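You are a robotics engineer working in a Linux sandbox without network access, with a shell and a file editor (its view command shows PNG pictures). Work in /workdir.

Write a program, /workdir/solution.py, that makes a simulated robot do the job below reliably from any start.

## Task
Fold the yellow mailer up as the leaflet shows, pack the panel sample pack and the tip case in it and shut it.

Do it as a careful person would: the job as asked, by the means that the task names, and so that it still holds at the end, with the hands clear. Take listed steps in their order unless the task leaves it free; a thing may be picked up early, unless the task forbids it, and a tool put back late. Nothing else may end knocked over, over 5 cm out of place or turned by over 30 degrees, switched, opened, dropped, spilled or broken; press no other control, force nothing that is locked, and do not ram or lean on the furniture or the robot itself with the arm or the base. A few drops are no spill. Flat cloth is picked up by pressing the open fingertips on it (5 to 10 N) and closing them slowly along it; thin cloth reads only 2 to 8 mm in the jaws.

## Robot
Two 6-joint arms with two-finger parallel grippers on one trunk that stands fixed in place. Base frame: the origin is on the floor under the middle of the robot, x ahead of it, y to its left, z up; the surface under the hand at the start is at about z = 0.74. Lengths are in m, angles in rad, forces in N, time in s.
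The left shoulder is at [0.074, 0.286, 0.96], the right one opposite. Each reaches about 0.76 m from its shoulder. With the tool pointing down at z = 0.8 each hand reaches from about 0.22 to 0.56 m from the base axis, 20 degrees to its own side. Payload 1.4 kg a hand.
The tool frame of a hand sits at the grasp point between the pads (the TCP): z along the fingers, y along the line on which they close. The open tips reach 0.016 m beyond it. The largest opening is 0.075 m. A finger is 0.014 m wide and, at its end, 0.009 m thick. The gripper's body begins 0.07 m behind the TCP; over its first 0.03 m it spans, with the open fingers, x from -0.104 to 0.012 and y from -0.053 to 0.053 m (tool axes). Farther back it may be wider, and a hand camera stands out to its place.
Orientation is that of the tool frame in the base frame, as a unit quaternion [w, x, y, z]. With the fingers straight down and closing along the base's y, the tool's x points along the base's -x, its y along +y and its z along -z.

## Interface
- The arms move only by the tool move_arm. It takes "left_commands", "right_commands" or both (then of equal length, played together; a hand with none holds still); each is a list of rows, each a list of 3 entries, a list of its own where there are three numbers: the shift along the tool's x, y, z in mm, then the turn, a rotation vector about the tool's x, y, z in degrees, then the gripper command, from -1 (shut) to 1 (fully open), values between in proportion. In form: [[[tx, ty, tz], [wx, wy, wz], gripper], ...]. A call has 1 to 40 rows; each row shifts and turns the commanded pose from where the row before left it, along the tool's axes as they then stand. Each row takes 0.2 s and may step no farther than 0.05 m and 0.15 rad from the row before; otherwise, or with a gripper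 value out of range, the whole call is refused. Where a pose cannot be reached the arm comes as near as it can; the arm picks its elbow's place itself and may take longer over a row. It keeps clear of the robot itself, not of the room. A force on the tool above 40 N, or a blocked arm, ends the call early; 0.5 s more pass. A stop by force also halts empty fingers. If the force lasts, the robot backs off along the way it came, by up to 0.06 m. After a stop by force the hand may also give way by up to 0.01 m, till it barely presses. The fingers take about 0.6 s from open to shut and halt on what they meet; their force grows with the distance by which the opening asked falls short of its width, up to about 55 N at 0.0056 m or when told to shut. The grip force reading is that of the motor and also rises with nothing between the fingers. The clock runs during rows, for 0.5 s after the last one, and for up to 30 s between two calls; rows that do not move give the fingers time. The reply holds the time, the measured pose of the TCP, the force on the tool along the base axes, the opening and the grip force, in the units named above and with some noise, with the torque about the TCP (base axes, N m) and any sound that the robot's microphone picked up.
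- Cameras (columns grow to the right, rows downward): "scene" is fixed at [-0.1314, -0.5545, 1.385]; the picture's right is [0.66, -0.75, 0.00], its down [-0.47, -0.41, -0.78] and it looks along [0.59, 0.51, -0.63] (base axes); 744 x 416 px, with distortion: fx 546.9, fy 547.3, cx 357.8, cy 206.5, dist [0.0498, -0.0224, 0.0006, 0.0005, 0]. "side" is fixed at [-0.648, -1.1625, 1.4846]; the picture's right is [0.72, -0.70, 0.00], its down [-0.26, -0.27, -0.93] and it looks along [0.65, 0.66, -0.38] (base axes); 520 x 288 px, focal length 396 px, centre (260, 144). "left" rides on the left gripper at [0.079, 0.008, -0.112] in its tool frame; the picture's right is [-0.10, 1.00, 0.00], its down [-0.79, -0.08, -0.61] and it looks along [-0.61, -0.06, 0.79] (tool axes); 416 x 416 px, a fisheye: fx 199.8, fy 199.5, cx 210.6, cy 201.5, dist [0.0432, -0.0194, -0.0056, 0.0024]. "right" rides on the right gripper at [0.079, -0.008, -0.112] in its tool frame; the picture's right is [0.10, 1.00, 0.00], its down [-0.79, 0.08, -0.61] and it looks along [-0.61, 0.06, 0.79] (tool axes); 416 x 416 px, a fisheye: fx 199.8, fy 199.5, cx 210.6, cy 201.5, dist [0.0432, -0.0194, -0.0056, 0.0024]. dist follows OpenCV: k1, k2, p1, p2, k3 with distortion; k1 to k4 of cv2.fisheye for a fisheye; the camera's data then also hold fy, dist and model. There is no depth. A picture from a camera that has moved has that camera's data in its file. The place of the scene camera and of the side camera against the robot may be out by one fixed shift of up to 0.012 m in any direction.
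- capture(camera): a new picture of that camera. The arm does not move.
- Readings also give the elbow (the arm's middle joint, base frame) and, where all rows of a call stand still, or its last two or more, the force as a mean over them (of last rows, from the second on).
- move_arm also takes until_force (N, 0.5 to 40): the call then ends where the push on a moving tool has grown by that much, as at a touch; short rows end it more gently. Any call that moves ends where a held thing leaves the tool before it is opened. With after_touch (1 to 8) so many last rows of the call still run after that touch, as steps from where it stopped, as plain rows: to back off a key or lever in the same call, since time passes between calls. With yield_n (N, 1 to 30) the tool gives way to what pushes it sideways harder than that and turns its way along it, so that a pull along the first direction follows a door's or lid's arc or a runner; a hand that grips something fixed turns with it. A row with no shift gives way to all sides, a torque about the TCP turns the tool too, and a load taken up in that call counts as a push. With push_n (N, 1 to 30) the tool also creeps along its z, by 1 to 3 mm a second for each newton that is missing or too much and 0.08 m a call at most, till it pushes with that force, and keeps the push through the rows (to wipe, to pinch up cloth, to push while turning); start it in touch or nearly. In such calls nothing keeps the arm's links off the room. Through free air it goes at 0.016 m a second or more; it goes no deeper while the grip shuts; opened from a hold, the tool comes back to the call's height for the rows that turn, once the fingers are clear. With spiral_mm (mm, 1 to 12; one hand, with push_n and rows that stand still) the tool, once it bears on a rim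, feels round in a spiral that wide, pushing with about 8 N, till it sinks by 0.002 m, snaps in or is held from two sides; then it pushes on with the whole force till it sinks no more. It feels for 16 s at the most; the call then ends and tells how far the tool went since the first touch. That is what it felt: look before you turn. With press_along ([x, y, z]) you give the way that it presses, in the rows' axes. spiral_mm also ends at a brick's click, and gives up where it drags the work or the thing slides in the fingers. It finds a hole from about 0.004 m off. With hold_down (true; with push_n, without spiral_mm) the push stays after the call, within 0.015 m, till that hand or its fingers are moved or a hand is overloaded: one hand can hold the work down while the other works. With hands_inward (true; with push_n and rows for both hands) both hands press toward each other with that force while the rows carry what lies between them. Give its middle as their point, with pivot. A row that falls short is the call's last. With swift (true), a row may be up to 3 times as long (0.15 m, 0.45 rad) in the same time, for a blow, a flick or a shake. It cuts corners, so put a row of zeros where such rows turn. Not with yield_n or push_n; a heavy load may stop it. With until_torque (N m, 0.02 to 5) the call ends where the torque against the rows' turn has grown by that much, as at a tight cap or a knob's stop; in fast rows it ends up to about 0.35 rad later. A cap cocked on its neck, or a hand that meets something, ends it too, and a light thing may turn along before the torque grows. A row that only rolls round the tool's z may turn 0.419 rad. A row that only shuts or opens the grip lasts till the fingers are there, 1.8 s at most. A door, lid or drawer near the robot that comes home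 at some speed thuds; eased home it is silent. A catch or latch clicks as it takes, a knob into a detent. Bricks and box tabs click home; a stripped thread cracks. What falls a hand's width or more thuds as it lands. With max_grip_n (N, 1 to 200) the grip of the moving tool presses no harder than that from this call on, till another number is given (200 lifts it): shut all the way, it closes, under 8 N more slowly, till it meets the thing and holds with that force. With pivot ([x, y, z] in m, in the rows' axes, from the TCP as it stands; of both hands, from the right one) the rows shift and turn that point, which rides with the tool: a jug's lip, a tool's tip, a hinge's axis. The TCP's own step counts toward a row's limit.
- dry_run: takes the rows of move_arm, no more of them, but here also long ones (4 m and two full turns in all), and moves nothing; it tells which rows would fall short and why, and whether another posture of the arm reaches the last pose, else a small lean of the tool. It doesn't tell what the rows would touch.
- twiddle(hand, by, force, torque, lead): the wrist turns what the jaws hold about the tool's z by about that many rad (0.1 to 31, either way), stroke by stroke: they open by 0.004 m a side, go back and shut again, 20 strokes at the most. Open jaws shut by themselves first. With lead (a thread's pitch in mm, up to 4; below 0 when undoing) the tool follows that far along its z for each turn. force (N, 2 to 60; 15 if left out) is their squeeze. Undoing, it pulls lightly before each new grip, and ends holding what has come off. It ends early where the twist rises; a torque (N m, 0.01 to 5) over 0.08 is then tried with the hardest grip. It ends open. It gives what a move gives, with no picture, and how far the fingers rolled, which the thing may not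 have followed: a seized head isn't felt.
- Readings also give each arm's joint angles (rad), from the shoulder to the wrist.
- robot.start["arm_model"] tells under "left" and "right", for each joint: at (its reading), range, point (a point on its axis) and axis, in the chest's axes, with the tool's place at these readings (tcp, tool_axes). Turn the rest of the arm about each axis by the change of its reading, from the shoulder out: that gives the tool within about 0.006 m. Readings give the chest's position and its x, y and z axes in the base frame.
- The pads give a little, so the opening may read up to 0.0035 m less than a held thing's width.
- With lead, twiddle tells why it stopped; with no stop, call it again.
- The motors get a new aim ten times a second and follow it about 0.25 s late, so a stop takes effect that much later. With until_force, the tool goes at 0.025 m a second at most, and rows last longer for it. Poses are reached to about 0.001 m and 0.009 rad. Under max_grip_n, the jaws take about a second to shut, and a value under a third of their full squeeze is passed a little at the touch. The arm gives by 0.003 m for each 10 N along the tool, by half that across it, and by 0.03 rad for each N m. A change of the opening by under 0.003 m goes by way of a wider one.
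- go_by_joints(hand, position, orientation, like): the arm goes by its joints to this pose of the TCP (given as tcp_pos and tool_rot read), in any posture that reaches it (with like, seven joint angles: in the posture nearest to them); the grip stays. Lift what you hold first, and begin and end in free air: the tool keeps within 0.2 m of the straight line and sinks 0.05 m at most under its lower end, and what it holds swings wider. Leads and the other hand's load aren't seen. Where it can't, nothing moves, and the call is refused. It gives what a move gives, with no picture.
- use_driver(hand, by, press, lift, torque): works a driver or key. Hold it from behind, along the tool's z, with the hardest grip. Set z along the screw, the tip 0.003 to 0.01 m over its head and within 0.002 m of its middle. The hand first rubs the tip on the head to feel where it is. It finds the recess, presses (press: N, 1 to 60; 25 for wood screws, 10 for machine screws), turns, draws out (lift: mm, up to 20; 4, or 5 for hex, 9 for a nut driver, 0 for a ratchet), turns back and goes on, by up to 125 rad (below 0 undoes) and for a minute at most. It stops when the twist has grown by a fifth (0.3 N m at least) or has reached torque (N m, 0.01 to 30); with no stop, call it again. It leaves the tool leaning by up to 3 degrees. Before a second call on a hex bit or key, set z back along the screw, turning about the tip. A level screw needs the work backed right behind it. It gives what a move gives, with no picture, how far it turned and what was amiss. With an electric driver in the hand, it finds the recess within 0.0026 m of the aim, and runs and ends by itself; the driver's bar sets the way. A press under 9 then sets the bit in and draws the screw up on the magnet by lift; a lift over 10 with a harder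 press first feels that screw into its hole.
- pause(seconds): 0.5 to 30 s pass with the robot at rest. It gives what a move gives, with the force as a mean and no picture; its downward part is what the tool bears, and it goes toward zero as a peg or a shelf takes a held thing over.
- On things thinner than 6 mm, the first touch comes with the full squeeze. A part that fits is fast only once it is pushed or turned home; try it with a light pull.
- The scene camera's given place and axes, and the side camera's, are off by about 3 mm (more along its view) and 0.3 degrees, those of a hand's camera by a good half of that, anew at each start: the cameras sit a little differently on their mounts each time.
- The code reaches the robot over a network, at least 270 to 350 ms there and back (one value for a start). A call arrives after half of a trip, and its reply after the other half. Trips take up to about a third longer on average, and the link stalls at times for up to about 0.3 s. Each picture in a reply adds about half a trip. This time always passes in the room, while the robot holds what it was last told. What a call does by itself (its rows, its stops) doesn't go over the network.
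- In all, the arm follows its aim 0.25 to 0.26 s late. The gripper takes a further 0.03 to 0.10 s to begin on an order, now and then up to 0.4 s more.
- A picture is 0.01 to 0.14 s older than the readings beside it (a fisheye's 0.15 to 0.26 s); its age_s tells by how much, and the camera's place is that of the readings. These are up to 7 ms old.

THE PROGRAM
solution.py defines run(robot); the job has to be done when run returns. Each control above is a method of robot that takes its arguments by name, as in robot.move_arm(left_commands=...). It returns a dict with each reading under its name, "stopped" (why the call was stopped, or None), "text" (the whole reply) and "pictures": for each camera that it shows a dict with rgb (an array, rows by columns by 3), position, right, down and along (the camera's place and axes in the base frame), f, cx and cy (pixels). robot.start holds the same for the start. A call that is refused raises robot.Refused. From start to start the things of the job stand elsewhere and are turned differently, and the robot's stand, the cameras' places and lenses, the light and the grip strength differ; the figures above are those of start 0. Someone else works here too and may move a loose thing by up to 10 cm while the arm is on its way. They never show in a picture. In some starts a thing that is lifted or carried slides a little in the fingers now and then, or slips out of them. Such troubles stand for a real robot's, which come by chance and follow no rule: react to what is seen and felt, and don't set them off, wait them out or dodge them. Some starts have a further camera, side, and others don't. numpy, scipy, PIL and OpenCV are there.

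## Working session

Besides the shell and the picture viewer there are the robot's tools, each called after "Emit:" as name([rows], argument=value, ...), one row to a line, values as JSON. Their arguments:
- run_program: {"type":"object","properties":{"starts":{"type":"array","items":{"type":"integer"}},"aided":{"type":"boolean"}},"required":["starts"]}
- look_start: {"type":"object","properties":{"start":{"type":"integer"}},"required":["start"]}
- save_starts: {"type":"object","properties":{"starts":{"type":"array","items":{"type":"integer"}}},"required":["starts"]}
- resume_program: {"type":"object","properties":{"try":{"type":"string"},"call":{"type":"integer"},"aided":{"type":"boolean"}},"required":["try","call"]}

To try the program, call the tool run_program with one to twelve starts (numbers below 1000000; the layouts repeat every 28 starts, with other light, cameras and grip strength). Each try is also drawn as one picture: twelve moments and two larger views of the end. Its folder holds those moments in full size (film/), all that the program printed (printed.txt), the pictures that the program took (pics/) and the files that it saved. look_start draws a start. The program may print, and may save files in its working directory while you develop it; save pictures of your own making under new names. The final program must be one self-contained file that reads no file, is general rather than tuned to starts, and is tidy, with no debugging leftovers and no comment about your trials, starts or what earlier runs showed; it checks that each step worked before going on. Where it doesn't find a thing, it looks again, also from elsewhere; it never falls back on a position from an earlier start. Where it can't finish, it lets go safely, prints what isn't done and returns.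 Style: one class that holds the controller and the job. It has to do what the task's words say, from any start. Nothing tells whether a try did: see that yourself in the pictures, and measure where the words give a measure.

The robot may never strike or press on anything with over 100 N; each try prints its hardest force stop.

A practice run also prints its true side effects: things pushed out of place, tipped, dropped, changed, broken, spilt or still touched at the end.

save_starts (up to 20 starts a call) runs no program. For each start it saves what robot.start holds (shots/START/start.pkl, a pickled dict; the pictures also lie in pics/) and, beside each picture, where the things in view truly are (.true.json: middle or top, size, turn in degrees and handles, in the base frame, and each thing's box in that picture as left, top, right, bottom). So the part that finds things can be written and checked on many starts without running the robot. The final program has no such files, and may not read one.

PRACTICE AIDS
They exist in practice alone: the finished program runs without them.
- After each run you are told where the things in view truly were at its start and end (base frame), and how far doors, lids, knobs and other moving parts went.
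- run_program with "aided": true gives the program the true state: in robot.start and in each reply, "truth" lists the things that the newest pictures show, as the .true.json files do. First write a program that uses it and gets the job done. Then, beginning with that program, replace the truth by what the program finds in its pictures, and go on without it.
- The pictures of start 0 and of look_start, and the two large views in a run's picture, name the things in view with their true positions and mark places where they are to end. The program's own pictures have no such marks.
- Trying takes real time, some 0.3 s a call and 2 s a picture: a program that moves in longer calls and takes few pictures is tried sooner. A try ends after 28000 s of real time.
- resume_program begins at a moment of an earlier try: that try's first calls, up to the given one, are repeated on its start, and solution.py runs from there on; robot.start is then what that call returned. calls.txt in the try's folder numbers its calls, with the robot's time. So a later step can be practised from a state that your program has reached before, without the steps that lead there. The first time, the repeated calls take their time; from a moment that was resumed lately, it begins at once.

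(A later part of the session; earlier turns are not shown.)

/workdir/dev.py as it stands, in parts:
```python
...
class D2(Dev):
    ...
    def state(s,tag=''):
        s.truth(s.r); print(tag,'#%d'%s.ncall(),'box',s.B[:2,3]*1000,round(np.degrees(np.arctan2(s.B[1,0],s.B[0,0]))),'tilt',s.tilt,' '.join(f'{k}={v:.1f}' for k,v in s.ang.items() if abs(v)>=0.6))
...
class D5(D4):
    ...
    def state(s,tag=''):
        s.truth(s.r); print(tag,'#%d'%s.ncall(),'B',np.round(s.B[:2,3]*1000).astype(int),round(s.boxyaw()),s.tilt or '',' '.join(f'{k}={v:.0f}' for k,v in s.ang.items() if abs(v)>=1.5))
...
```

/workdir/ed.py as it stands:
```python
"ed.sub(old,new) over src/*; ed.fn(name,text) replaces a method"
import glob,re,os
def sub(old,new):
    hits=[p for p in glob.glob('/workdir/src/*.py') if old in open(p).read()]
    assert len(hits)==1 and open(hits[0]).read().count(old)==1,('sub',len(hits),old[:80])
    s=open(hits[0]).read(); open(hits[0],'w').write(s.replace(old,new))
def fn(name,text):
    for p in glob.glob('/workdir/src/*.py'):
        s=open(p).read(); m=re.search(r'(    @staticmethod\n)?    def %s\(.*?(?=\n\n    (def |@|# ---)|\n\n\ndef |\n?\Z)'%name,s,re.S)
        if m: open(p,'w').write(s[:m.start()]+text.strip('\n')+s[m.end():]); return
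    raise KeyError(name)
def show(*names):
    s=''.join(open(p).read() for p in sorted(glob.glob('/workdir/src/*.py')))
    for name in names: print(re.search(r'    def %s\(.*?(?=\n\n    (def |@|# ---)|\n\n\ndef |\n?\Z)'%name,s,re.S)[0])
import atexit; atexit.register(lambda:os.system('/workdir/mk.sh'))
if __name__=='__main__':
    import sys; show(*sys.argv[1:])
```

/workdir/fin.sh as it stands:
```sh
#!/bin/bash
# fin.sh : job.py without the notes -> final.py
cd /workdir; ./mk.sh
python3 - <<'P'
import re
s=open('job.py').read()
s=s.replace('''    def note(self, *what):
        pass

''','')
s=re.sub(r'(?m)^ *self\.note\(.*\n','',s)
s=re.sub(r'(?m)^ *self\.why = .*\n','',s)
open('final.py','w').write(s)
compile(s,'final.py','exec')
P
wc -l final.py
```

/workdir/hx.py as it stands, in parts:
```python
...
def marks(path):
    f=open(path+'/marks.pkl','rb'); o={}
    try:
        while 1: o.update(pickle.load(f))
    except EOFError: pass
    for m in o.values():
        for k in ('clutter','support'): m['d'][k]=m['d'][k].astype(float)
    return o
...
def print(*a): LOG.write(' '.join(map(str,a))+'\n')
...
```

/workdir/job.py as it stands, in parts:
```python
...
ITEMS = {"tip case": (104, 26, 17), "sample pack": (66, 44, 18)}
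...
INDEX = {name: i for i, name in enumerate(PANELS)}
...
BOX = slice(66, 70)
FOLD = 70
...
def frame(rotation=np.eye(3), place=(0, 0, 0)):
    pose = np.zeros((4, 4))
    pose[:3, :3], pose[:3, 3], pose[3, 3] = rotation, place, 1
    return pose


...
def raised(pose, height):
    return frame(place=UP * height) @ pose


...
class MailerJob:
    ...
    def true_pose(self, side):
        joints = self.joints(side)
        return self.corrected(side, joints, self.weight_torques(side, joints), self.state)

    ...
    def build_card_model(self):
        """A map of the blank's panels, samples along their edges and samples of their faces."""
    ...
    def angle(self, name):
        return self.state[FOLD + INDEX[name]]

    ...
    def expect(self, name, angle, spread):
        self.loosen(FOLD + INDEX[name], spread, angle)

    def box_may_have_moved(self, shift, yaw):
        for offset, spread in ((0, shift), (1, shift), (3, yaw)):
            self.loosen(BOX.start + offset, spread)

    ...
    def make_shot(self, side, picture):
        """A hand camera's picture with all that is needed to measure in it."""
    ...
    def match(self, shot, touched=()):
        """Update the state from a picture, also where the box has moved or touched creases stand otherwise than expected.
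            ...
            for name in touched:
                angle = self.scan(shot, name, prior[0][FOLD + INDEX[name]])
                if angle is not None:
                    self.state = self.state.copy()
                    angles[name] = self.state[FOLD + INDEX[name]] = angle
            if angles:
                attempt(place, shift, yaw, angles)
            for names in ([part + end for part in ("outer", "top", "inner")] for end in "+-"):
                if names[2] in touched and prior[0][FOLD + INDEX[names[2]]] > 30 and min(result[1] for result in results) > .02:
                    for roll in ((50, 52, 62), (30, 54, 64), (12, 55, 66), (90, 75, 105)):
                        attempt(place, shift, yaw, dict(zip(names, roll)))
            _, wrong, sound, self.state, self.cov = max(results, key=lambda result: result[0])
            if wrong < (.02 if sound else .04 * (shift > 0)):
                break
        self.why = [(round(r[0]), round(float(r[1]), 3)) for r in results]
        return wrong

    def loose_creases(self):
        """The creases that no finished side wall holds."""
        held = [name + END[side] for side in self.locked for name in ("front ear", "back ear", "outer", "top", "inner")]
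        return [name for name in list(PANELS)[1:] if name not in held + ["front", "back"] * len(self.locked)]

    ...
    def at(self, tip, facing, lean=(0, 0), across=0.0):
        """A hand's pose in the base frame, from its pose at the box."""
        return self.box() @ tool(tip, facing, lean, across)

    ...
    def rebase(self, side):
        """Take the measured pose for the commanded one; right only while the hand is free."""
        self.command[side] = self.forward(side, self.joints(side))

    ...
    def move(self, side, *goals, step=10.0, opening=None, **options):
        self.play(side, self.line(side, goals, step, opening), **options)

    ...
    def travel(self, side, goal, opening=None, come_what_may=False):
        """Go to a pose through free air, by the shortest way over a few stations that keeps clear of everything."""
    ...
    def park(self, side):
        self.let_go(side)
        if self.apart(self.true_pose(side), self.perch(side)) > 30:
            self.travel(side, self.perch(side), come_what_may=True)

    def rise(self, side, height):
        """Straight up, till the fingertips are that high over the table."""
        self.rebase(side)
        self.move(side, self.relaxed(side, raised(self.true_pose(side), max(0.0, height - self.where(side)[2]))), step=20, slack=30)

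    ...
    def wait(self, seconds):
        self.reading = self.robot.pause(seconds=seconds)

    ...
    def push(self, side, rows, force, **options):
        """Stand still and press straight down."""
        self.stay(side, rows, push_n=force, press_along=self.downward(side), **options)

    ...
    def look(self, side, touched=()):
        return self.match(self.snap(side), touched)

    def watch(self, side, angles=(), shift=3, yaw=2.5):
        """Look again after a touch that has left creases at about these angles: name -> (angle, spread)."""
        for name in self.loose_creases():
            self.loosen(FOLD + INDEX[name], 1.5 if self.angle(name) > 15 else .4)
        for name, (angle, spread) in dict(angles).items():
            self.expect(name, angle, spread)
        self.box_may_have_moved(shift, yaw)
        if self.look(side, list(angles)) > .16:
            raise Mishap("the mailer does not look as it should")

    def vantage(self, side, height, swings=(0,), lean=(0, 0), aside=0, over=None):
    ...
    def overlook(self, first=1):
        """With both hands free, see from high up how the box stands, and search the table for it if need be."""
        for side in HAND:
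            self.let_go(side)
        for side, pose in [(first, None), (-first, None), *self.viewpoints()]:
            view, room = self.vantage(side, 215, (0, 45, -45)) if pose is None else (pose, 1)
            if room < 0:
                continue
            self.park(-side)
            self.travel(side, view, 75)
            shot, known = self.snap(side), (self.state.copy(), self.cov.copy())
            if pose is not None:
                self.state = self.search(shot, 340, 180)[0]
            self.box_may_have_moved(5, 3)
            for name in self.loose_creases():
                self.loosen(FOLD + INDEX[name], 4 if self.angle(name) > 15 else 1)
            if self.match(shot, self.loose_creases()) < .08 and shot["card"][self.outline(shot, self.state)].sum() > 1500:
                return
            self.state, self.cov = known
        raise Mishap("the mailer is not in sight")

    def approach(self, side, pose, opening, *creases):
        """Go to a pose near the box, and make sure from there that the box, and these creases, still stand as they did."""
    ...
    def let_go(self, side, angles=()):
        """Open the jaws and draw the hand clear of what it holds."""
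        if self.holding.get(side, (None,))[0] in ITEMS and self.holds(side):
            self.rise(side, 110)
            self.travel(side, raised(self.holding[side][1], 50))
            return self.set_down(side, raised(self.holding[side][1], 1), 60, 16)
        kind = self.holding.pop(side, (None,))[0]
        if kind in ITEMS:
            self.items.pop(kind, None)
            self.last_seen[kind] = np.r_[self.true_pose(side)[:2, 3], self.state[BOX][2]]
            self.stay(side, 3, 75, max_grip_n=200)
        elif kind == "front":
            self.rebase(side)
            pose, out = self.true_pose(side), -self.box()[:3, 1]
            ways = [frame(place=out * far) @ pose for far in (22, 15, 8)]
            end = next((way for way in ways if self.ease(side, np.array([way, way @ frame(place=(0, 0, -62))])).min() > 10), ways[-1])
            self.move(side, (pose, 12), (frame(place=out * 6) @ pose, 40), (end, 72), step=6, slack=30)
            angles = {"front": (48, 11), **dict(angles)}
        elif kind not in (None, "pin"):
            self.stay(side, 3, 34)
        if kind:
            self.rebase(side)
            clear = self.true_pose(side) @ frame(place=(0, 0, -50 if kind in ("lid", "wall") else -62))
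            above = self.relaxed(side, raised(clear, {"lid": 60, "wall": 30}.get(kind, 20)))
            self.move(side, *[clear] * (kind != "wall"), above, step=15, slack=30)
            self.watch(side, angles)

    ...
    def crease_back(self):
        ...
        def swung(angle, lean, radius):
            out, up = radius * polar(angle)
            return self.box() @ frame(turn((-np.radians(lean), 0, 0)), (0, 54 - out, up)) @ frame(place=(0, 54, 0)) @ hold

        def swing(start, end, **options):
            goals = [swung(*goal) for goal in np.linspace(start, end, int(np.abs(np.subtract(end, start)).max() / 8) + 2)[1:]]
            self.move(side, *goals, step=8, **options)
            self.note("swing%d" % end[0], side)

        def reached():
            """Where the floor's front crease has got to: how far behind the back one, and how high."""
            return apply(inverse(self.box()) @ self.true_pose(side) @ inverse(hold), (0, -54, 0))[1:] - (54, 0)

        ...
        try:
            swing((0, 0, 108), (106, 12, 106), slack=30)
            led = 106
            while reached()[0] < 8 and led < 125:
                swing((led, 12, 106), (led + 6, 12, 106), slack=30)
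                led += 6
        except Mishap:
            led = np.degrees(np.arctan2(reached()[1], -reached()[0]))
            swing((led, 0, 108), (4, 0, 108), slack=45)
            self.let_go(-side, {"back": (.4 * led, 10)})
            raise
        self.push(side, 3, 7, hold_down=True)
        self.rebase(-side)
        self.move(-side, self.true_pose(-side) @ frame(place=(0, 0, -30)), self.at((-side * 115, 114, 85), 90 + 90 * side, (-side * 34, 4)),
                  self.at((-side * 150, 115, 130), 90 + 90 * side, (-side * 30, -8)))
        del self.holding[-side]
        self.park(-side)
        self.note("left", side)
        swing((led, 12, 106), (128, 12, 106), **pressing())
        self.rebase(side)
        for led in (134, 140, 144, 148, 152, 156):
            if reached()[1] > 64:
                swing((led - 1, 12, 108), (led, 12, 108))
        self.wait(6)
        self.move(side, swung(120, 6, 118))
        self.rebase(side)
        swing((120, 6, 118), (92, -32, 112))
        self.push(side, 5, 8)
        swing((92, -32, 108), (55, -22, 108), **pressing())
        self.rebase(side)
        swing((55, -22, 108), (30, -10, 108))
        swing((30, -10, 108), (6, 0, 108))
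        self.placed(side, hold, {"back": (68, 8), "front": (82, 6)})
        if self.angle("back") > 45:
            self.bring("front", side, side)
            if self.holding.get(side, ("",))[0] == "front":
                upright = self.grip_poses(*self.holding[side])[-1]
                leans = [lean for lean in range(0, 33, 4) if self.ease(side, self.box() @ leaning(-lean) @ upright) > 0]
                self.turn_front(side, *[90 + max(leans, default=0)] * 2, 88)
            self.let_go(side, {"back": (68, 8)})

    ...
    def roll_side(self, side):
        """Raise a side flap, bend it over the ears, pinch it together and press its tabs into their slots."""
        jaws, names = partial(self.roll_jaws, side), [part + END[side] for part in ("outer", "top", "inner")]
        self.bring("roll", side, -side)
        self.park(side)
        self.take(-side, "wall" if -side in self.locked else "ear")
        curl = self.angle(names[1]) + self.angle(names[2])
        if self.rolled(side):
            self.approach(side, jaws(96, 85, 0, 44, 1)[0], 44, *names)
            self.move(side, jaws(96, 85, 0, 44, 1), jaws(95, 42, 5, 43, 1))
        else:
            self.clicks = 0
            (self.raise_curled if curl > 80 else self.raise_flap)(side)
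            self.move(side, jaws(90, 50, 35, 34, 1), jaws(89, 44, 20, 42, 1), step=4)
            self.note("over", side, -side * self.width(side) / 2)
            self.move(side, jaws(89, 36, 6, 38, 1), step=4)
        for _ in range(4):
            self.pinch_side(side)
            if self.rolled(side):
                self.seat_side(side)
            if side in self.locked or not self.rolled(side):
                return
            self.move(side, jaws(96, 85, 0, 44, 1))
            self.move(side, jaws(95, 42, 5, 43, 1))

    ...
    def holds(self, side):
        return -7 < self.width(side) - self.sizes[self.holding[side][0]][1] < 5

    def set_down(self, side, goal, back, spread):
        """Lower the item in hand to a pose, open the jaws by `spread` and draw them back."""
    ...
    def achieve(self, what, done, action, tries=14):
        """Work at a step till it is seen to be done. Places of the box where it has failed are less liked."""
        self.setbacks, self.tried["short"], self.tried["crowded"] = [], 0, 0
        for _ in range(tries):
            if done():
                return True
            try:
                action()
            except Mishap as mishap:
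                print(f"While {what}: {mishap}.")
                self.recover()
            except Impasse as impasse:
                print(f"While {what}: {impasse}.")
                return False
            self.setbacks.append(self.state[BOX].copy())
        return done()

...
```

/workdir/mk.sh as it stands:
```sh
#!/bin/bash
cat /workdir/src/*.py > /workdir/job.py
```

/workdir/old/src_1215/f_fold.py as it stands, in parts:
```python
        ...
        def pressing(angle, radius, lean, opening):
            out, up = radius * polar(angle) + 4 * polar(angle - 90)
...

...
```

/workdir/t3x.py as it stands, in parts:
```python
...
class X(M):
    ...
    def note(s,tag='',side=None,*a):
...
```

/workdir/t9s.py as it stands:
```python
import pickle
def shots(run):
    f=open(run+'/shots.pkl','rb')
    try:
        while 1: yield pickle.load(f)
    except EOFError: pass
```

View /workdir/v/a.png

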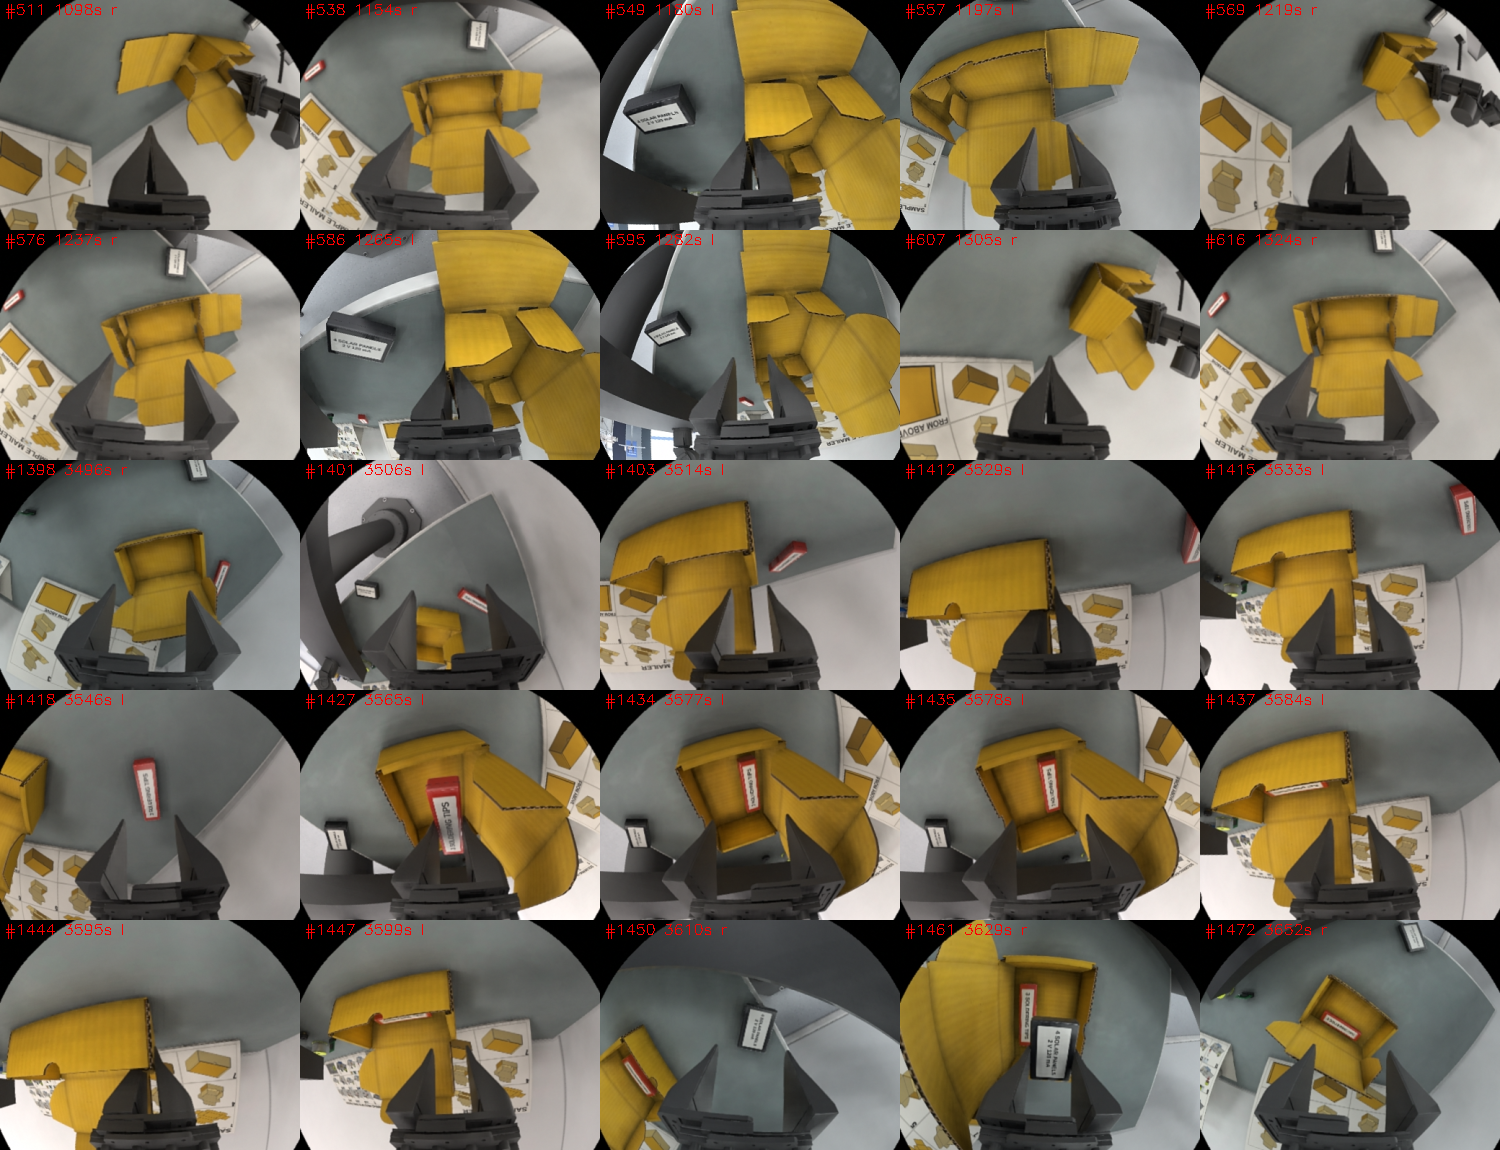

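```bash
cd /workdir && cat > e_.py <<'P'
from ed import *
sub('''        self.push(side, 3, 7, hold_down=True)
        self.rebase(-side)
        self.move(-side, self.true_pose(-side) @ frame(place=(0, 0, -30)), self.at((-side * 115, 114, 85), 90 + 90 * side, (-side * 34, 4)),
                  self.at((-side * 150, 115, 130), 90 + 90 * side, (-side * 30, -8)))
        del self.holding[-side]
        self.park(-side)
        self.note("left", side)
        swing((led, 12, 106), (128, 12, 106), **pressing())
        self.rebase(side)
        for led in (134, 140, 144, 148, 152, 156):
            if reached()[1] > 64:
                swing((led - 1, 12, 108), (led, 12, 108))
        self.wait(6)
        self.move(side, swung(120, 6, 118))
        self.rebase(side)
        swing((120, 6, 118), (92, -32, 112))
        self.push(side, 5, 8)
        swing((92, -32, 108), (55, -22, 108), **pressing())
        self.rebase(side)
        swing((55, -22, 108), (30, -10, 108))
        swing((30, -10, 108), (6, 0, 108))
''','''        # Let go from here on, the blank would stay on its lid. So the hand brings the floor down again whatever stops it on the way.
        with contextlib.suppress(Mishap):
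            self.push(side, 3, 7, hold_down=True)
        with contextlib.suppress(Mishap):
            self.rebase(-side)
            self.move(-side, self.true_pose(-side) @ frame(place=(0, 0, -30)), self.at((-side * 115, 114, 85), 90 + 90 * side, (-side * 34, 4)),
                      self.at((-side * 150, 115, 130), 90 + 90 * side, (-side * 30, -8)))
        del self.holding[-side]
        with contextlib.suppress(Mishap):
            self.park(-side)
            swing((led, 12, 106), (128, 12, 106), **pressing())
            self.rebase(side)
            for led in (134, 140, 144, 148, 152, 156):
                if reached()[1] > 64:
                    swing((led - 1, 12, 108), (led, 12, 108))
        self.wait(6)
        with contextlib.suppress(Mishap):
            self.move(side, swung(120, 6, 118))
        self.rebase(side)
        swing_back((120, 6, 118), (92, -32, 112))
        with contextlib.suppress(Mishap):
            self.push(side, 5, 8)
        swing_back((92, -32, 108), (55, -22, 108), **pressing())
        self.rebase(side)
        swing_back((55, -22, 108), (30, -10, 108))
        swing_back((30, -10, 108), (6, 0, 108))
''')
sub('''        def reached():
            """Where the floor's front''','''        def swing_back(start, end, **options):
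            try:
                swing(start, end, **options)
            except Mishap as mishap:
                print(f"While bringing the floor down: {mishap}.")
                with contextlib.suppress(Mishap):
                    swing(end, end, slack=45)

        def reached():
            """Where the floor's front''')
sub('''            swing((led, 0, 108), (4, 0, 108), slack=45)
''','''            swing_back((led, 0, 108), (4, 0, 108), slack=45)
''')
sub('''        if self.holding.get(side, (None,))[0] in ITEMS and self.holds(side):
            self.rise(side, 110)
            self.travel(side, raised(self.holding[side][1], 50))
            return self.set_down(side, raised(self.holding[side][1], 1), 60, 16)
''','''        if self.holding.get(side, (None,))[0] in ITEMS and self.holds(side):
            name, taken = self.holding[side]
            self.items.pop(name, None)
            self.last_seen[name] = np.r_[taken[:2, 3], self.state[BOX][2]]
            self.rise(side, 110)
            self.travel(side, raised(taken, 50))
            return self.set_down(side, raised(taken, 1), 60, 16)
''')
sub('''                if names[2] in touched and prior[0][FOLD + INDEX[names[2]]] > 30 and min(result[1] for result in results) > .02:
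                    for roll in ((50, 52, 62), (30, 54, 64), (12, 55, 66), (90, 75, 105)):''','''                if names[2] in touched and self.tried[names[2]] and min(result[1] for result in results) > .02:
                    for roll in ((50, 52, 62), (30, 54, 64), (12, 55, 66), (90, 75, 105), (48, 55, 25), (48, 25, 40)):''')
sub('''            self.clicks = 0
            (self.raise_curled''','''            self.clicks = 0
            self.tried[names[2]] += 1
            (self.raise_curled''')
sub('''        if self.look(side, list(angles)) > .16:
            raise''','''        if self.look(side, list(angles)) > .16:
            self.look(side, self.loose_creases())
            raise''')
sub('''.sum() > 1500:
                return
            self.state, self.cov = known
''','''.sum() > 1500:
                self.tried["lost"] = 0
                return
            self.state, self.cov = known
        self.tried["lost"] += 1
''')
sub('''            if done():
                return True
            try:''','''            if done():
                return True
            if self.tried["lost"] > 4:
                return False
            try:''')
P
python3 e_.py; python3 ed.py overlook achieve | cut -c1-160; grep -n "self.items\[" src/*.py | cut -c1-150; cat > t10x.py <<'P'
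from mv import *
from t9s import shots
run='097_start77'; ms=marks('runs/'+run); t0=ms['rrw']['d']['reading']['t']; d=MailerJob.__new__(MailerJob); d.__dict__.update(copy.deepcopy(ms['rlw']['d'])); d.build_card_model(); d.locked=set()
n=0
for s in shots('runs/'+run):
    if s['reading']['t']>t0 and s['ang'].get('inner+',0)>60:
        d.reading=s['reading']; d.state,d.cov=s['state'].copy(),s['cov'].copy(); d.tried['inner+']=1
        for k in ('outer+','top+','inner+'): d.expect(k,0,1)
        d.box_may_have_moved(5,3); t=time.time(); w=d.match(d.make_shot(s['side'],s['p']),d.loose_creases()); print(s['side'],round(w,3),[round(d.angle(k)) for k in ('outer+','top+','inner+')],[round(s['ang'][k]) for k in ('outer+','top+','inner+')],round(time.time()-t,1)); n+=1
        if n>2: break
P
OPENBLAS_NUM_THREADS=1 python3 t10x.py & (OPENBLAS_NUM_THREADS=1 python3 t3x.py ffw 12 | tr -d '\n' | cut -c1-300); wait
```

```text
    def overlook(self, first=1):
        """With both hands free, see from high up how the box stands, and search the table for it if need be."""
        for side in HAND:
            self.let_go(side)
        for side, pose in [(first, None), (-first, None), *self.viewpoints()]:
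            view, room = self.vantage(side, 215, (0, 45, -45)) if pose is None else (pose, 1)
            if room < 0:
                continue
            self.park(-side)
            self.travel(side, view, 75)
            shot, known = self.snap(side), (self.state.copy(), self.cov.copy())
            if pose is not None:
                self.state = self.search(shot, 340, 180)[0]
            self.box_may_have_moved(5, 3)
            for name in self.loose_creases():
                self.loosen(FOLD + INDEX[name], 4 if self.angle(name) > 15 else 1)
            if self.match(shot, self.loose_creases()) < .08 and shot["card"][self.outline(shot, self.state)].sum() > 1500:
                self.tried["lost"] = 0
                return
            self.state, self.cov = known
        self.tried["lost"] += 1
        raise Mishap("the mailer is not in sight")
    def achieve(self, what, done, action, tries=14):
        """Work at a step till it is seen to be done. Places of the box where it has failed are less liked."""
        self.setbacks, self.tried["short"], self.tried["crowded"] = [], 0, 0
        for _ in range(tries):
            if done():
                return True
            if self.tried["lost"] > 4:
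                return False
            try:
                action()
            except Mishap as mishap:
                print(f"While {what}: {mishap}.")
                self.recover()
            except Impasse as impasse:
                print(f"While {what}: {impasse}.")
                return False
            self.setbacks.append(self.state[BOX].copy())
        return done()
src/e_plan.py:174:            pose = self.items[load[0]] @ load[1]
src/e_plan.py:325:                _, self.items[name], self.sizes[name] = max(found, key=lambda sight: sight[0])
src/g_pack.py:21:        poses, choices = self.items[name] @ grips, []
src/g_pack.py:79:        self.items[name] = pose @ planar(0, 0, 0, 180 * (abs(wrap(heading(pose) - heading(before))) > 90))
src/g_pack.py:80:        return self.apart(before, self.items[name])
src/g_pack.py:85:        self.travel(side, self.relaxed(side, raised(self.items[name] @ grip @ frame(place=(0, 0, -50)), 20)), min(self.sizes[name][1]
src/g_pack.py:86:        room = min(self.ease(side, self.items[name] @ grip), 4)
src/g_pack.py:87:        if self.sight_item(side, name) > 30 or self.ease(side, self.items[name] @ grip) < room - 5:
src/g_pack.py:89:        goal = self.items[name] @ grip
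src/g_pack.py:94:            del self.items[name]
src/g_pack.py:138:                  - np.linalg.norm(spots[:, :3, 3] - self.items[name][:3, 3], axis=1) / 50)
src/g_pack.py:156:            self.items[name] = spot
src/g_pack.py:168:            side = self.nudge(self.items[name], rim * size / 2, np.trunc(rim), (0, 0, 0), np.hypot(*size[:2]) / 3.5, merit, size[2],
src/g_pack.py:185:        if self.inside(self.items[name], name):
src/g_pack.py:204:        self.items[name] = self.box() @ planar(*BERTHS[name][0][:2], CARD, 0)
src/g_pack.py:209:        self.note("packed %s" % (inverse(self.box()) @ self.items[name])[:2, 3].round())
src/g_pack.py:210:        if self.inside(self.items[name], name):
1 0.0 [91, 0, 0] [90, 82, 97] 5.2
1 0.0 [91, 0, 0] [90, 92, 87] 5.3
-1 0.01 [-28, 0, 0] [90, 92, 87] 5.1
LAYOUT 12..rfw2 ..{stage sample pack 17 [ 380. -480.]}{stage tip case 40 [395. 120.]}c+ {stage tip case 39 [ 245. -480.]}c+ c+ .!! Not done: folding the front wall, folding the left back ear, folding the left front ear, folding the right back ear, folding the right front ear, rolling the right wall,
```

```bash
cd /workdir && ./fin.sh && python3 -c "import ast,sys;ast.parse(open('final.py').read());print('ok')" && wc -l final.py && diff <(cat old/final_100.py) final.py
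```

```text
2356 final.py
ok
2356 final.py
684,685c684,685
<                 if names[2] in touched and prior[0][FOLD + INDEX[names[2]]] > 30 and min(result[1] for result in results) > .02:
<                     for roll in ((50, 52, 62), (30, 54, 64), (12, 55, 66), (90, 75, 105)):
---
>                 if names[2] in touched and self.tried[names[2]] and min(result[1] for result in results) > .02:
>                     for roll in ((50, 52, 62), (30, 54, 64), (12, 55, 66), (90, 75, 105), (48, 55, 25), (48, 25, 40)):
1268a1269
>             self.look(side, self.loose_creases())
1302a1304
>                 self.tried["lost"] = 0
1304a1307
>         self.tried["lost"] += 1
1370a1374,1376
>             name, taken = self.holding[side]
>             self.items.pop(name, None)
>             self.last_seen[name] = np.r_[taken[:2, 3], self.state[BOX][2]]
1372,1373c1378,1379
<             self.travel(side, raised(self.holding[side][1], 50))
<             return self.set_down(side, raised(self.holding[side][1], 1), 60, 16)
---
>             self.travel(side, raised(taken, 50))
>             return self.set_down(side, raised(taken, 1), 60, 16)
1738a1745,1752
>         def swing_back(start, end, **options):
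>             try:
>                 swing(start, end, **options)
>             except Mishap as mishap:
>                 print(f"While bringing the floor down: {mishap}.")
>                 with contextlib.suppress(Mishap):
>                     swing(end, end, slack=45)
> 
1762c1776
<             swing((led, 0, 108), (4, 0, 108), slack=45)
---
>             swing_back((led, 0, 108), (4, 0, 108), slack=45)
1765,1768c1779,1785
<         self.push(side, 3, 7, hold_down=True)
<         self.rebase(-side)
<         self.move(-side, self.true_pose(-side) @ frame(place=(0, 0, -30)), self.at((-side * 115, 114, 85), 90 + 90 * side, (-side * 34, 4)),
<                   self.at((-side * 150, 115, 130), 90 + 90 * side, (-side * 30, -8)))
---
>         # Let go from here on, the blank would stay on its lid. So the hand brings the floor down again whatever stops it on the way.
>         with contextlib.suppress(Mishap):
>             self.push(side, 3, 7, hold_down=True)
>         with contextlib.suppress(Mishap):
>             self.rebase(-side)
>             self.move(-side, self.true_pose(-side) @ frame(place=(0, 0, -30)), self.at((-side * 115, 114, 85), 90 + 90 * side, (-side * 34, 4)),
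>                       self.at((-side * 150, 115, 130), 90 + 90 * side, (-side * 30, -8)))
1770,1775c1787,1793
<         self.park(-side)
<         swing((led, 12, 106), (128, 12, 106), **pressing())
<         self.rebase(side)
<         for led in (134, 140, 144, 148, 152, 156):
<             if reached()[1] > 64:
<                 swing((led - 1, 12, 108), (led, 12, 108))
---
>         with contextlib.suppress(Mishap):
>             self.park(-side)
>             swing((led, 12, 106), (128, 12, 106), **pressing())
>             self.rebase(side)
>             for led in (134, 140, 144, 148, 152, 156):
>                 if reached()[1] > 64:
>                     swing((led - 1, 12, 108), (led, 12, 108))
1777c1795,1796
<         self.move(side, swung(120, 6, 118))
---
>         with contextlib.suppress(Mishap):
>             self.move(side, swung(120, 6, 118))
1779,1781c1798,1801
<         swing((120, 6, 118), (92, -32, 112))
<         self.push(side, 5, 8)
<         swing((92, -32, 108), (55, -22, 108), **pressing())
---
>         swing_back((120, 6, 118), (92, -32, 112))
>         with contextlib.suppress(Mishap):
>             self.push(side, 5, 8)
>         swing_back((92, -32, 108), (55, -22, 108), **pressing())
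1783,1784c1803,1804
<         swing((55, -22, 108), (30, -10, 108))
<         swing((30, -10, 108), (6, 0, 108))
---
>         swing_back((55, -22, 108), (30, -10, 108))
>         swing_back((30, -10, 108), (6, 0, 108))
1868a1889
>             self.tried[names[2]] += 1
2312a2334,2335
>             if self.tried["lost"] > 4:
>                 return False
```

```bash
cd /workdir && cp final.py solution.py && cp final.py old/final_101.py && grep -n "open(\|pickle\|import " solution.py | head -20
```

```text
7:import contextlib
8:import re
9:from collections import Counter
10:from functools import partial
11:from itertools import chain, islice
13:import cv2
14:import numpy as np
15:from scipy import ndimage
16:from scipy.sparse.csgraph import shortest_path
17:from scipy.spatial.transform import Rotation
```

Emit:
run_program(starts=[148,149,150,151,152,153,154,156,157,158], aided=false)

```text
start 148: the program ran to its end; ended at 1476 s after 651 calls; force stops 0; side effects: none; picture: runs/101_start148/film.png
truly, at the start (base frame, m): yellow mailer middle [0.339, -0.149, 0.741], turned -176.0 degrees; panel sample pack middle [0.571, -0.202, 0.749], turned 76.0 degrees; yellow mailer inside top [0.339, -0.153, 0.743], turned -176.0 degrees; tip case middle [0.466, 0.027, 0.748], turned 135.0 degrees; yellow mailer back wall middle [0.345, -0.232, 0.741], turned to -0.0 degrees (shut 90.0, open 0.0); yellow mailer lid middle [0.351, -0.314, 0.741], turned to -0.0 degrees (shut 90.0, open 0.0); yellow mailer left lid wing middle [0.45, -0.307, 0.741], turned to 0.0 degrees (shut 90.0, open 0.0); yellow mailer left back ear middle [0.453, -0.222, 0.741], turned to 0.0 degrees (shut 90.0, open 0.0); yellow mailer right lid wing middle [0.253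, -0.321, 0.741], turned to 0.0 degrees (shut 90.0, open 0.0); yellow mailer right back ear middle [0.237, -0.239, 0.741], turned to 0.0 degrees (shut 90.0, open 0.0); yellow mailer tuck flap middle [0.357, -0.392, 0.741], turned to -0.0 degrees (shut 90.0, open 0.0); yellow mailer left outer wall middle [0.457, -0.14, 0.741], turned to 0.0 degrees (shut 90.0, open 0.0); yellow mailer right outer wall middle [0.221, -0.157, 0.741], turned to -0.0 degrees (shut 90.0, open 0.0); yellow mailer left wall top middle [0.489, -0.137, 0.741], turned to 0.0 degrees (shut 90.0, open 0.0); yellow mailer front wall middle [0.333, -0.066, 0.741], turned to 0.0 degrees (shut 90.0, open 0.0); yellow mailer right front ear middle [0.224, -0.075, 0.741], turned to -0.0 degrees (shut 90.0, open 0.0)
truly, at the end (base frame, m): yellow mailer middle [0.411, -0.172, 0.741], turned -90.0 degrees; panel sample pack middle [0.392, -0.175, 0.752], turned -91.0 degrees; yellow mailer inside top [0.415, -0.172, 0.743], turned -90.0 degrees; tip case middle [0.437, -0.177, 0.751], turned 91.0 degrees; yellow mailer right wall top middle [0.411, -0.257, 0.801], turned to 82.4 degrees (shut 90.0, open 0.0); yellow mailer right lid wing middle [0.412, -0.249, 0.777], turned to 89.0 degrees (shut 90.0, open 0.0); yellow mailer right outer wall middle [0.411, -0.26, 0.771], turned to 89.6 degrees (shut 90.0, open 0.0); yellow mailer right inner wall middle [0.411, -0.253, 0.772], turned to 96.8 degrees (shut 90.0, open 0.0); yellow mailer front wall middle [0.357, -0.172, 0.771], turned to 89.3 degrees (shut 90.0, open 0.0); yellow mailer lid middle [0.412, -0.172, 0.798], turned to 91.4 degrees (shut 90.0, open 0.0); yellow mailer tuck flap middle [0.36, -0.172, 0.77], turned to 88.1 degrees (shut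 90.0, open 0.0); driver card middle [0.12, -0.495, 0.76], turned -130.0 degrees; brake nut middle [0.046, -0.442, 0.747], turned -135.0 degrees; yellow mailer left wall top middle [0.412, -0.087, 0.801], turned to 85.0 degrees (shut 90.0, open 0.0); yellow mailer back wall middle [0.465, -0.172, 0.771], turned to 91.1 degrees (shut 90.0, open 0.0); leaflet middle [0.559, -0.447, 0.873], turned -130.0 degrees
truly, parts that move: yellow mailer back wall turns from 90 (shut) to 0 (open) degrees: -0 at the start, -0 to -0 on the way, -0 at the end; yellow mailer lid turns from 90 (shut) to 0 (open) degrees: -0 at the start, -0 to -0 on the way, -0 at the end; yellow mailer left lid wing turns from 90 (shut) to 0 (open) degrees: 0 at the start, 0 to 0 on the way, 0 at the end; yellow mailer left back ear turns from 90 (shut) to 0 (open) degrees: 0 at the start, 0 to 0 on the way, 0 at the end; yellow mailer right lid wing turns from 90 (shut) to 0 (open) degrees: 0 at the start, 0 to 0 on the way, 0 at the end; yellow mailer right back ear turns from 90 (shut) to 0 (open) degrees: 0 at the start, 0 to 0 on the way, 0 at the end; yellow mailer tuck flap turns from 90 (shut) to 0 (open) degrees: -0 at the start, -0 to -0 on the way, -0 at the end; yellow mailer left outer wall turns from 90 (shut) to 0 (open) degrees: 0 at the start, 0 to 0 on the way, 0 at the end
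While packing the tip case: the tip case is not in the right hand.
The mailer is folded, packed and shut.

start 149: the program ran to its end; ended at 1386 s after 616 calls; force stops 1, the hardest at 40 N; side effects: none; picture: runs/101_start149/film.png
truly, at the start (base frame, m): yellow mailer middle [0.316, -0.138, 0.741], turned -108.0 degrees; panel sample pack middle [0.489, 0.114, 0.749], turned -43.0 degrees; yellow mailer inside top [0.319, -0.139, 0.743], turned -108.0 degrees; tip case middle [0.663, -0.067, 0.748], turned 39.0 degrees; yellow mailer right outer wall middle [0.28, -0.25, 0.741], turned to -0.0 degrees (shut 90.0, open 0.0); yellow mailer right back ear middle [0.361, -0.266, 0.741], turned to 0.0 degrees (shut 90.0, open 0.0); yellow mailer right wall top middle [0.27, -0.281, 0.741], turned to 0.0 degrees (shut 90.0, open 0.0); yellow mailer right inner wall middle [0.26, -0.312, 0.741], turned to 0.0 degrees (shut 90.0, open 0.0); yellow mailer back wall middle [0.395, -0.163, 0.741], turned to -0.0 degrees (shut 90.0, open 0.0); yellow mailer right front ear middle [0.204, -0.216, 0.741], turned to -0.0 degrees (shut 90.0, open 0.0); yellow mailer right lid wing middle [0.444, -0.282, 0.741], turned to 0.0 degrees (shut 90.0, open 0.0); yellow mailer front wall middle [0.236, -0.112, 0.741], turned to 0.0 degrees (shut 90.0, open 0.0); yellow mailer left front ear middle [0.271, -0.009, 0.741], turned to -0.0 degrees (shut 90.0, open 0.0); yellow mailer lid middle [0.473, -0.188, 0.741], turned to -0.0 degrees (shut 90.0, open 0.0); yellow mailer left inner wall middle [0.372, 0.037, 0.741], turned to 0.0 degrees (shut 90.0, open 0.0); yellow mailer left wall top middle [0.362, 0.006, 0.741], turned to 0.0 degrees (shut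 90.0, open 0.0)
truly, at the end (base frame, m): yellow mailer middle [0.42, -0.139, 0.741], turned -87.0 degrees; panel sample pack middle [0.407, -0.145, 0.752], turned 94.0 degrees; yellow mailer inside top [0.424, -0.139, 0.743], turned -87.0 degrees; tip case middle [0.459, -0.143, 0.751], turned 93.0 degrees; driver card middle [0.191, -0.424, 0.76], turned -130.0 degrees; yellow mailer right wall top middle [0.425, -0.224, 0.801], turned to 90.0 degrees (shut 90.0, open 0.0); brake nut middle [0.117, -0.371, 0.747], turned -135.0 degrees; yellow mailer right front ear middle [0.392, -0.226, 0.772], turned to 89.4 degrees (shut 90.0, open 0.0); wire spool middle [0.124, -0.477, 0.757], turned -135.0 degrees; yellow mailer right outer wall middle [0.425, -0.228, 0.771], turned to 89.5 degrees (shut 90.0, open 0.0); yellow mailer right lid wing middle [0.427, -0.213, 0.777], turned to 98.0 degrees (shut 90.0, open 0.0); yellow mailer right inner wall middle [0.425, -0.221, 0.772], turned to 89.3 degrees (shut 90.0, open 0.0); yellow mailer front wall middle [0.363, -0.143, 0.771], turned to 84.3 degrees (shut 90.0, open 0.0); yellow mailer tuck flap middle [0.37, -0.142, 0.77], turned to 85.7 degrees (shut 90.0, open 0.0); yellow mailer lid middle [0.423, -0.139, 0.798], turned to 93.5 degrees (shut 90.0, open 0.0); yellow mailer right back ear middle [0.456, -0.223, 0.77], turned to 89.5 degrees (shut 90.0, open 0.0)
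truly, parts that move: yellow mailer right outer wall turns from 90 (shut) to 0 (open) degrees: -0 at the start, -0 to -0 on the way, -0 at the end; yellow mailer right back ear turns from 90 (shut) to 0 (open) degrees: 0 at the start, 0 to 0 on the way, 0 at the end; yellow mailer right wall top turns from 90 (shut) to 0 (open) degrees: 0 at the start, 0 to 0 on the way, 0 at the end; yellow mailer right inner wall turns from 90 (shut) to 0 (open) degrees: 0 at the start, 0 to 0 on the way, 0 at the end; yellow mailer back wall turns from 90 (shut) to 0 (open) degrees: -0 at the start, -0 to -0 on the way, -0 at the end; yellow mailer right front ear turns from 90 (shut) to 0 (open) degrees: -0 at the start, -0 to -0 on the way, -0 at the end; yellow mailer right lid wing turns from 90 (shut) to 0 (open) degrees: 0 at the start, 0 to 0 on the way, 0 at the end; yellow mailer front wall turns from 90 (shut) to 0 (open) degrees: 0 at the start, 0 to 0 on the way, 0 at the end
While raising the front wall: stopped in row 3 (right hand): the force on the tool passed its limit at 40 N (the readings are from after the stop).
The mailer is folded, packed and shut.

start 150: the program ran to its end; ended at 1346 s after 591 calls; force stops 0; side effects: none; picture: runs/101_start150/film.png
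truly, at the start (base frame, m): yellow mailer middle [0.263, -0.205, 0.741], turned -154.0 degrees; panel sample pack middle [0.421, 0.041, 0.749], turned 19.0 degrees; yellow mailer inside top [0.265, -0.208, 0.743], turned -154.0 degrees; tip case middle [0.571, -0.113, 0.748], turned 89.0 degrees; yellow mailer left front ear middle [0.325, -0.083, 0.741], turned to -0.0 degrees (shut 90.0, open 0.0); yellow mailer back wall middle [0.3, -0.28, 0.741], turned to -0.0 degrees (shut 90.0, open 0.0); yellow mailer front wall middle [0.227, -0.13, 0.741], turned to 0.0 degrees (shut 90.0, open 0.0); yellow mailer lid middle [0.336, -0.353, 0.741], turned to -0.0 degrees (shut 90.0, open 0.0); yellow mailer right back ear middle [0.202, -0.326, 0.741], turned to 0.0 degrees (shut 90.0, open 0.0); yellow mailer left back ear middle [0.397, -0.231, 0.741], turned to 0.0 degrees (shut 90.0, open 0.0); yellow mailer right lid wing middle [0.248, -0.397, 0.741], turned to 0.0 degrees (shut 90.0, open 0.0); yellow mailer right outer wall middle [0.157, -0.257, 0.741], turned to -0.0 degrees (shut 90.0, open 0.0); yellow mailer left outer wall middle [0.369, -0.153, 0.741], turned to -0.0 degrees (shut 90.0, open 0.0); yellow mailer left lid wing middle [0.425, -0.31, 0.741], turned to 0.0 degrees (shut 90.0, open 0.0); yellow mailer left wall top middle [0.399, -0.138, 0.741], turned to 0.0 degrees (shut 90.0, open 0.0); yellow mailer left inner wall middle [0.428, -0.124, 0.741], turned to 0.0 degrees (shut 90.0, open 0.0)
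truly, at the end (base frame, m): yellow mailer middle [0.419, -0.254, 0.741], turned -100.0 degrees; panel sample pack middle [0.403, -0.257, 0.752], turned -102.0 degrees; yellow mailer inside top [0.423, -0.255, 0.743], turned -100.0 degrees; tip case middle [0.454, -0.266, 0.751], turned 79.0 degrees; yellow mailer right wall top middle [0.404, -0.338, 0.801], turned to 88.9 degrees (shut 90.0, open 0.0); yellow mailer right front ear middle [0.372, -0.332, 0.772], turned to 89.4 degrees (shut 90.0, open 0.0); yellow mailer front wall middle [0.363, -0.244, 0.771], turned to 85.2 degrees (shut 90.0, open 0.0); yellow mailer right lid wing middle [0.41, -0.327, 0.777], turned to 98.2 degrees (shut 90.0, open 0.0); yellow mailer lid middle [0.422, -0.254, 0.798], turned to 94.3 degrees (shut 90.0, open 0.0); yellow mailer right outer wall middle [0.403, -0.341, 0.771], turned to 89.5 degrees (shut 90.0, open 0.0); yellow mailer right inner wall middle [0.405, -0.334, 0.772], turned to 90.5 degrees (shut 90.0, open 0.0); yellow mailer tuck flap middle [0.37, -0.245, 0.77], turned to 84.8 degrees (shut 90.0, open 0.0); yellow mailer right back ear middle [0.435, -0.343, 0.77], turned to 89.4 degrees (shut 90.0, open 0.0); driver card middle [0.156, -0.53, 0.76], turned -130.0 degrees; yellow mailer left wall top middle [0.434, -0.17, 0.8], turned to 90.9 degrees (shut 90.0, open 0.0); brake nut middle [0.081, -0.477, 0.747], turned -135.0 degrees
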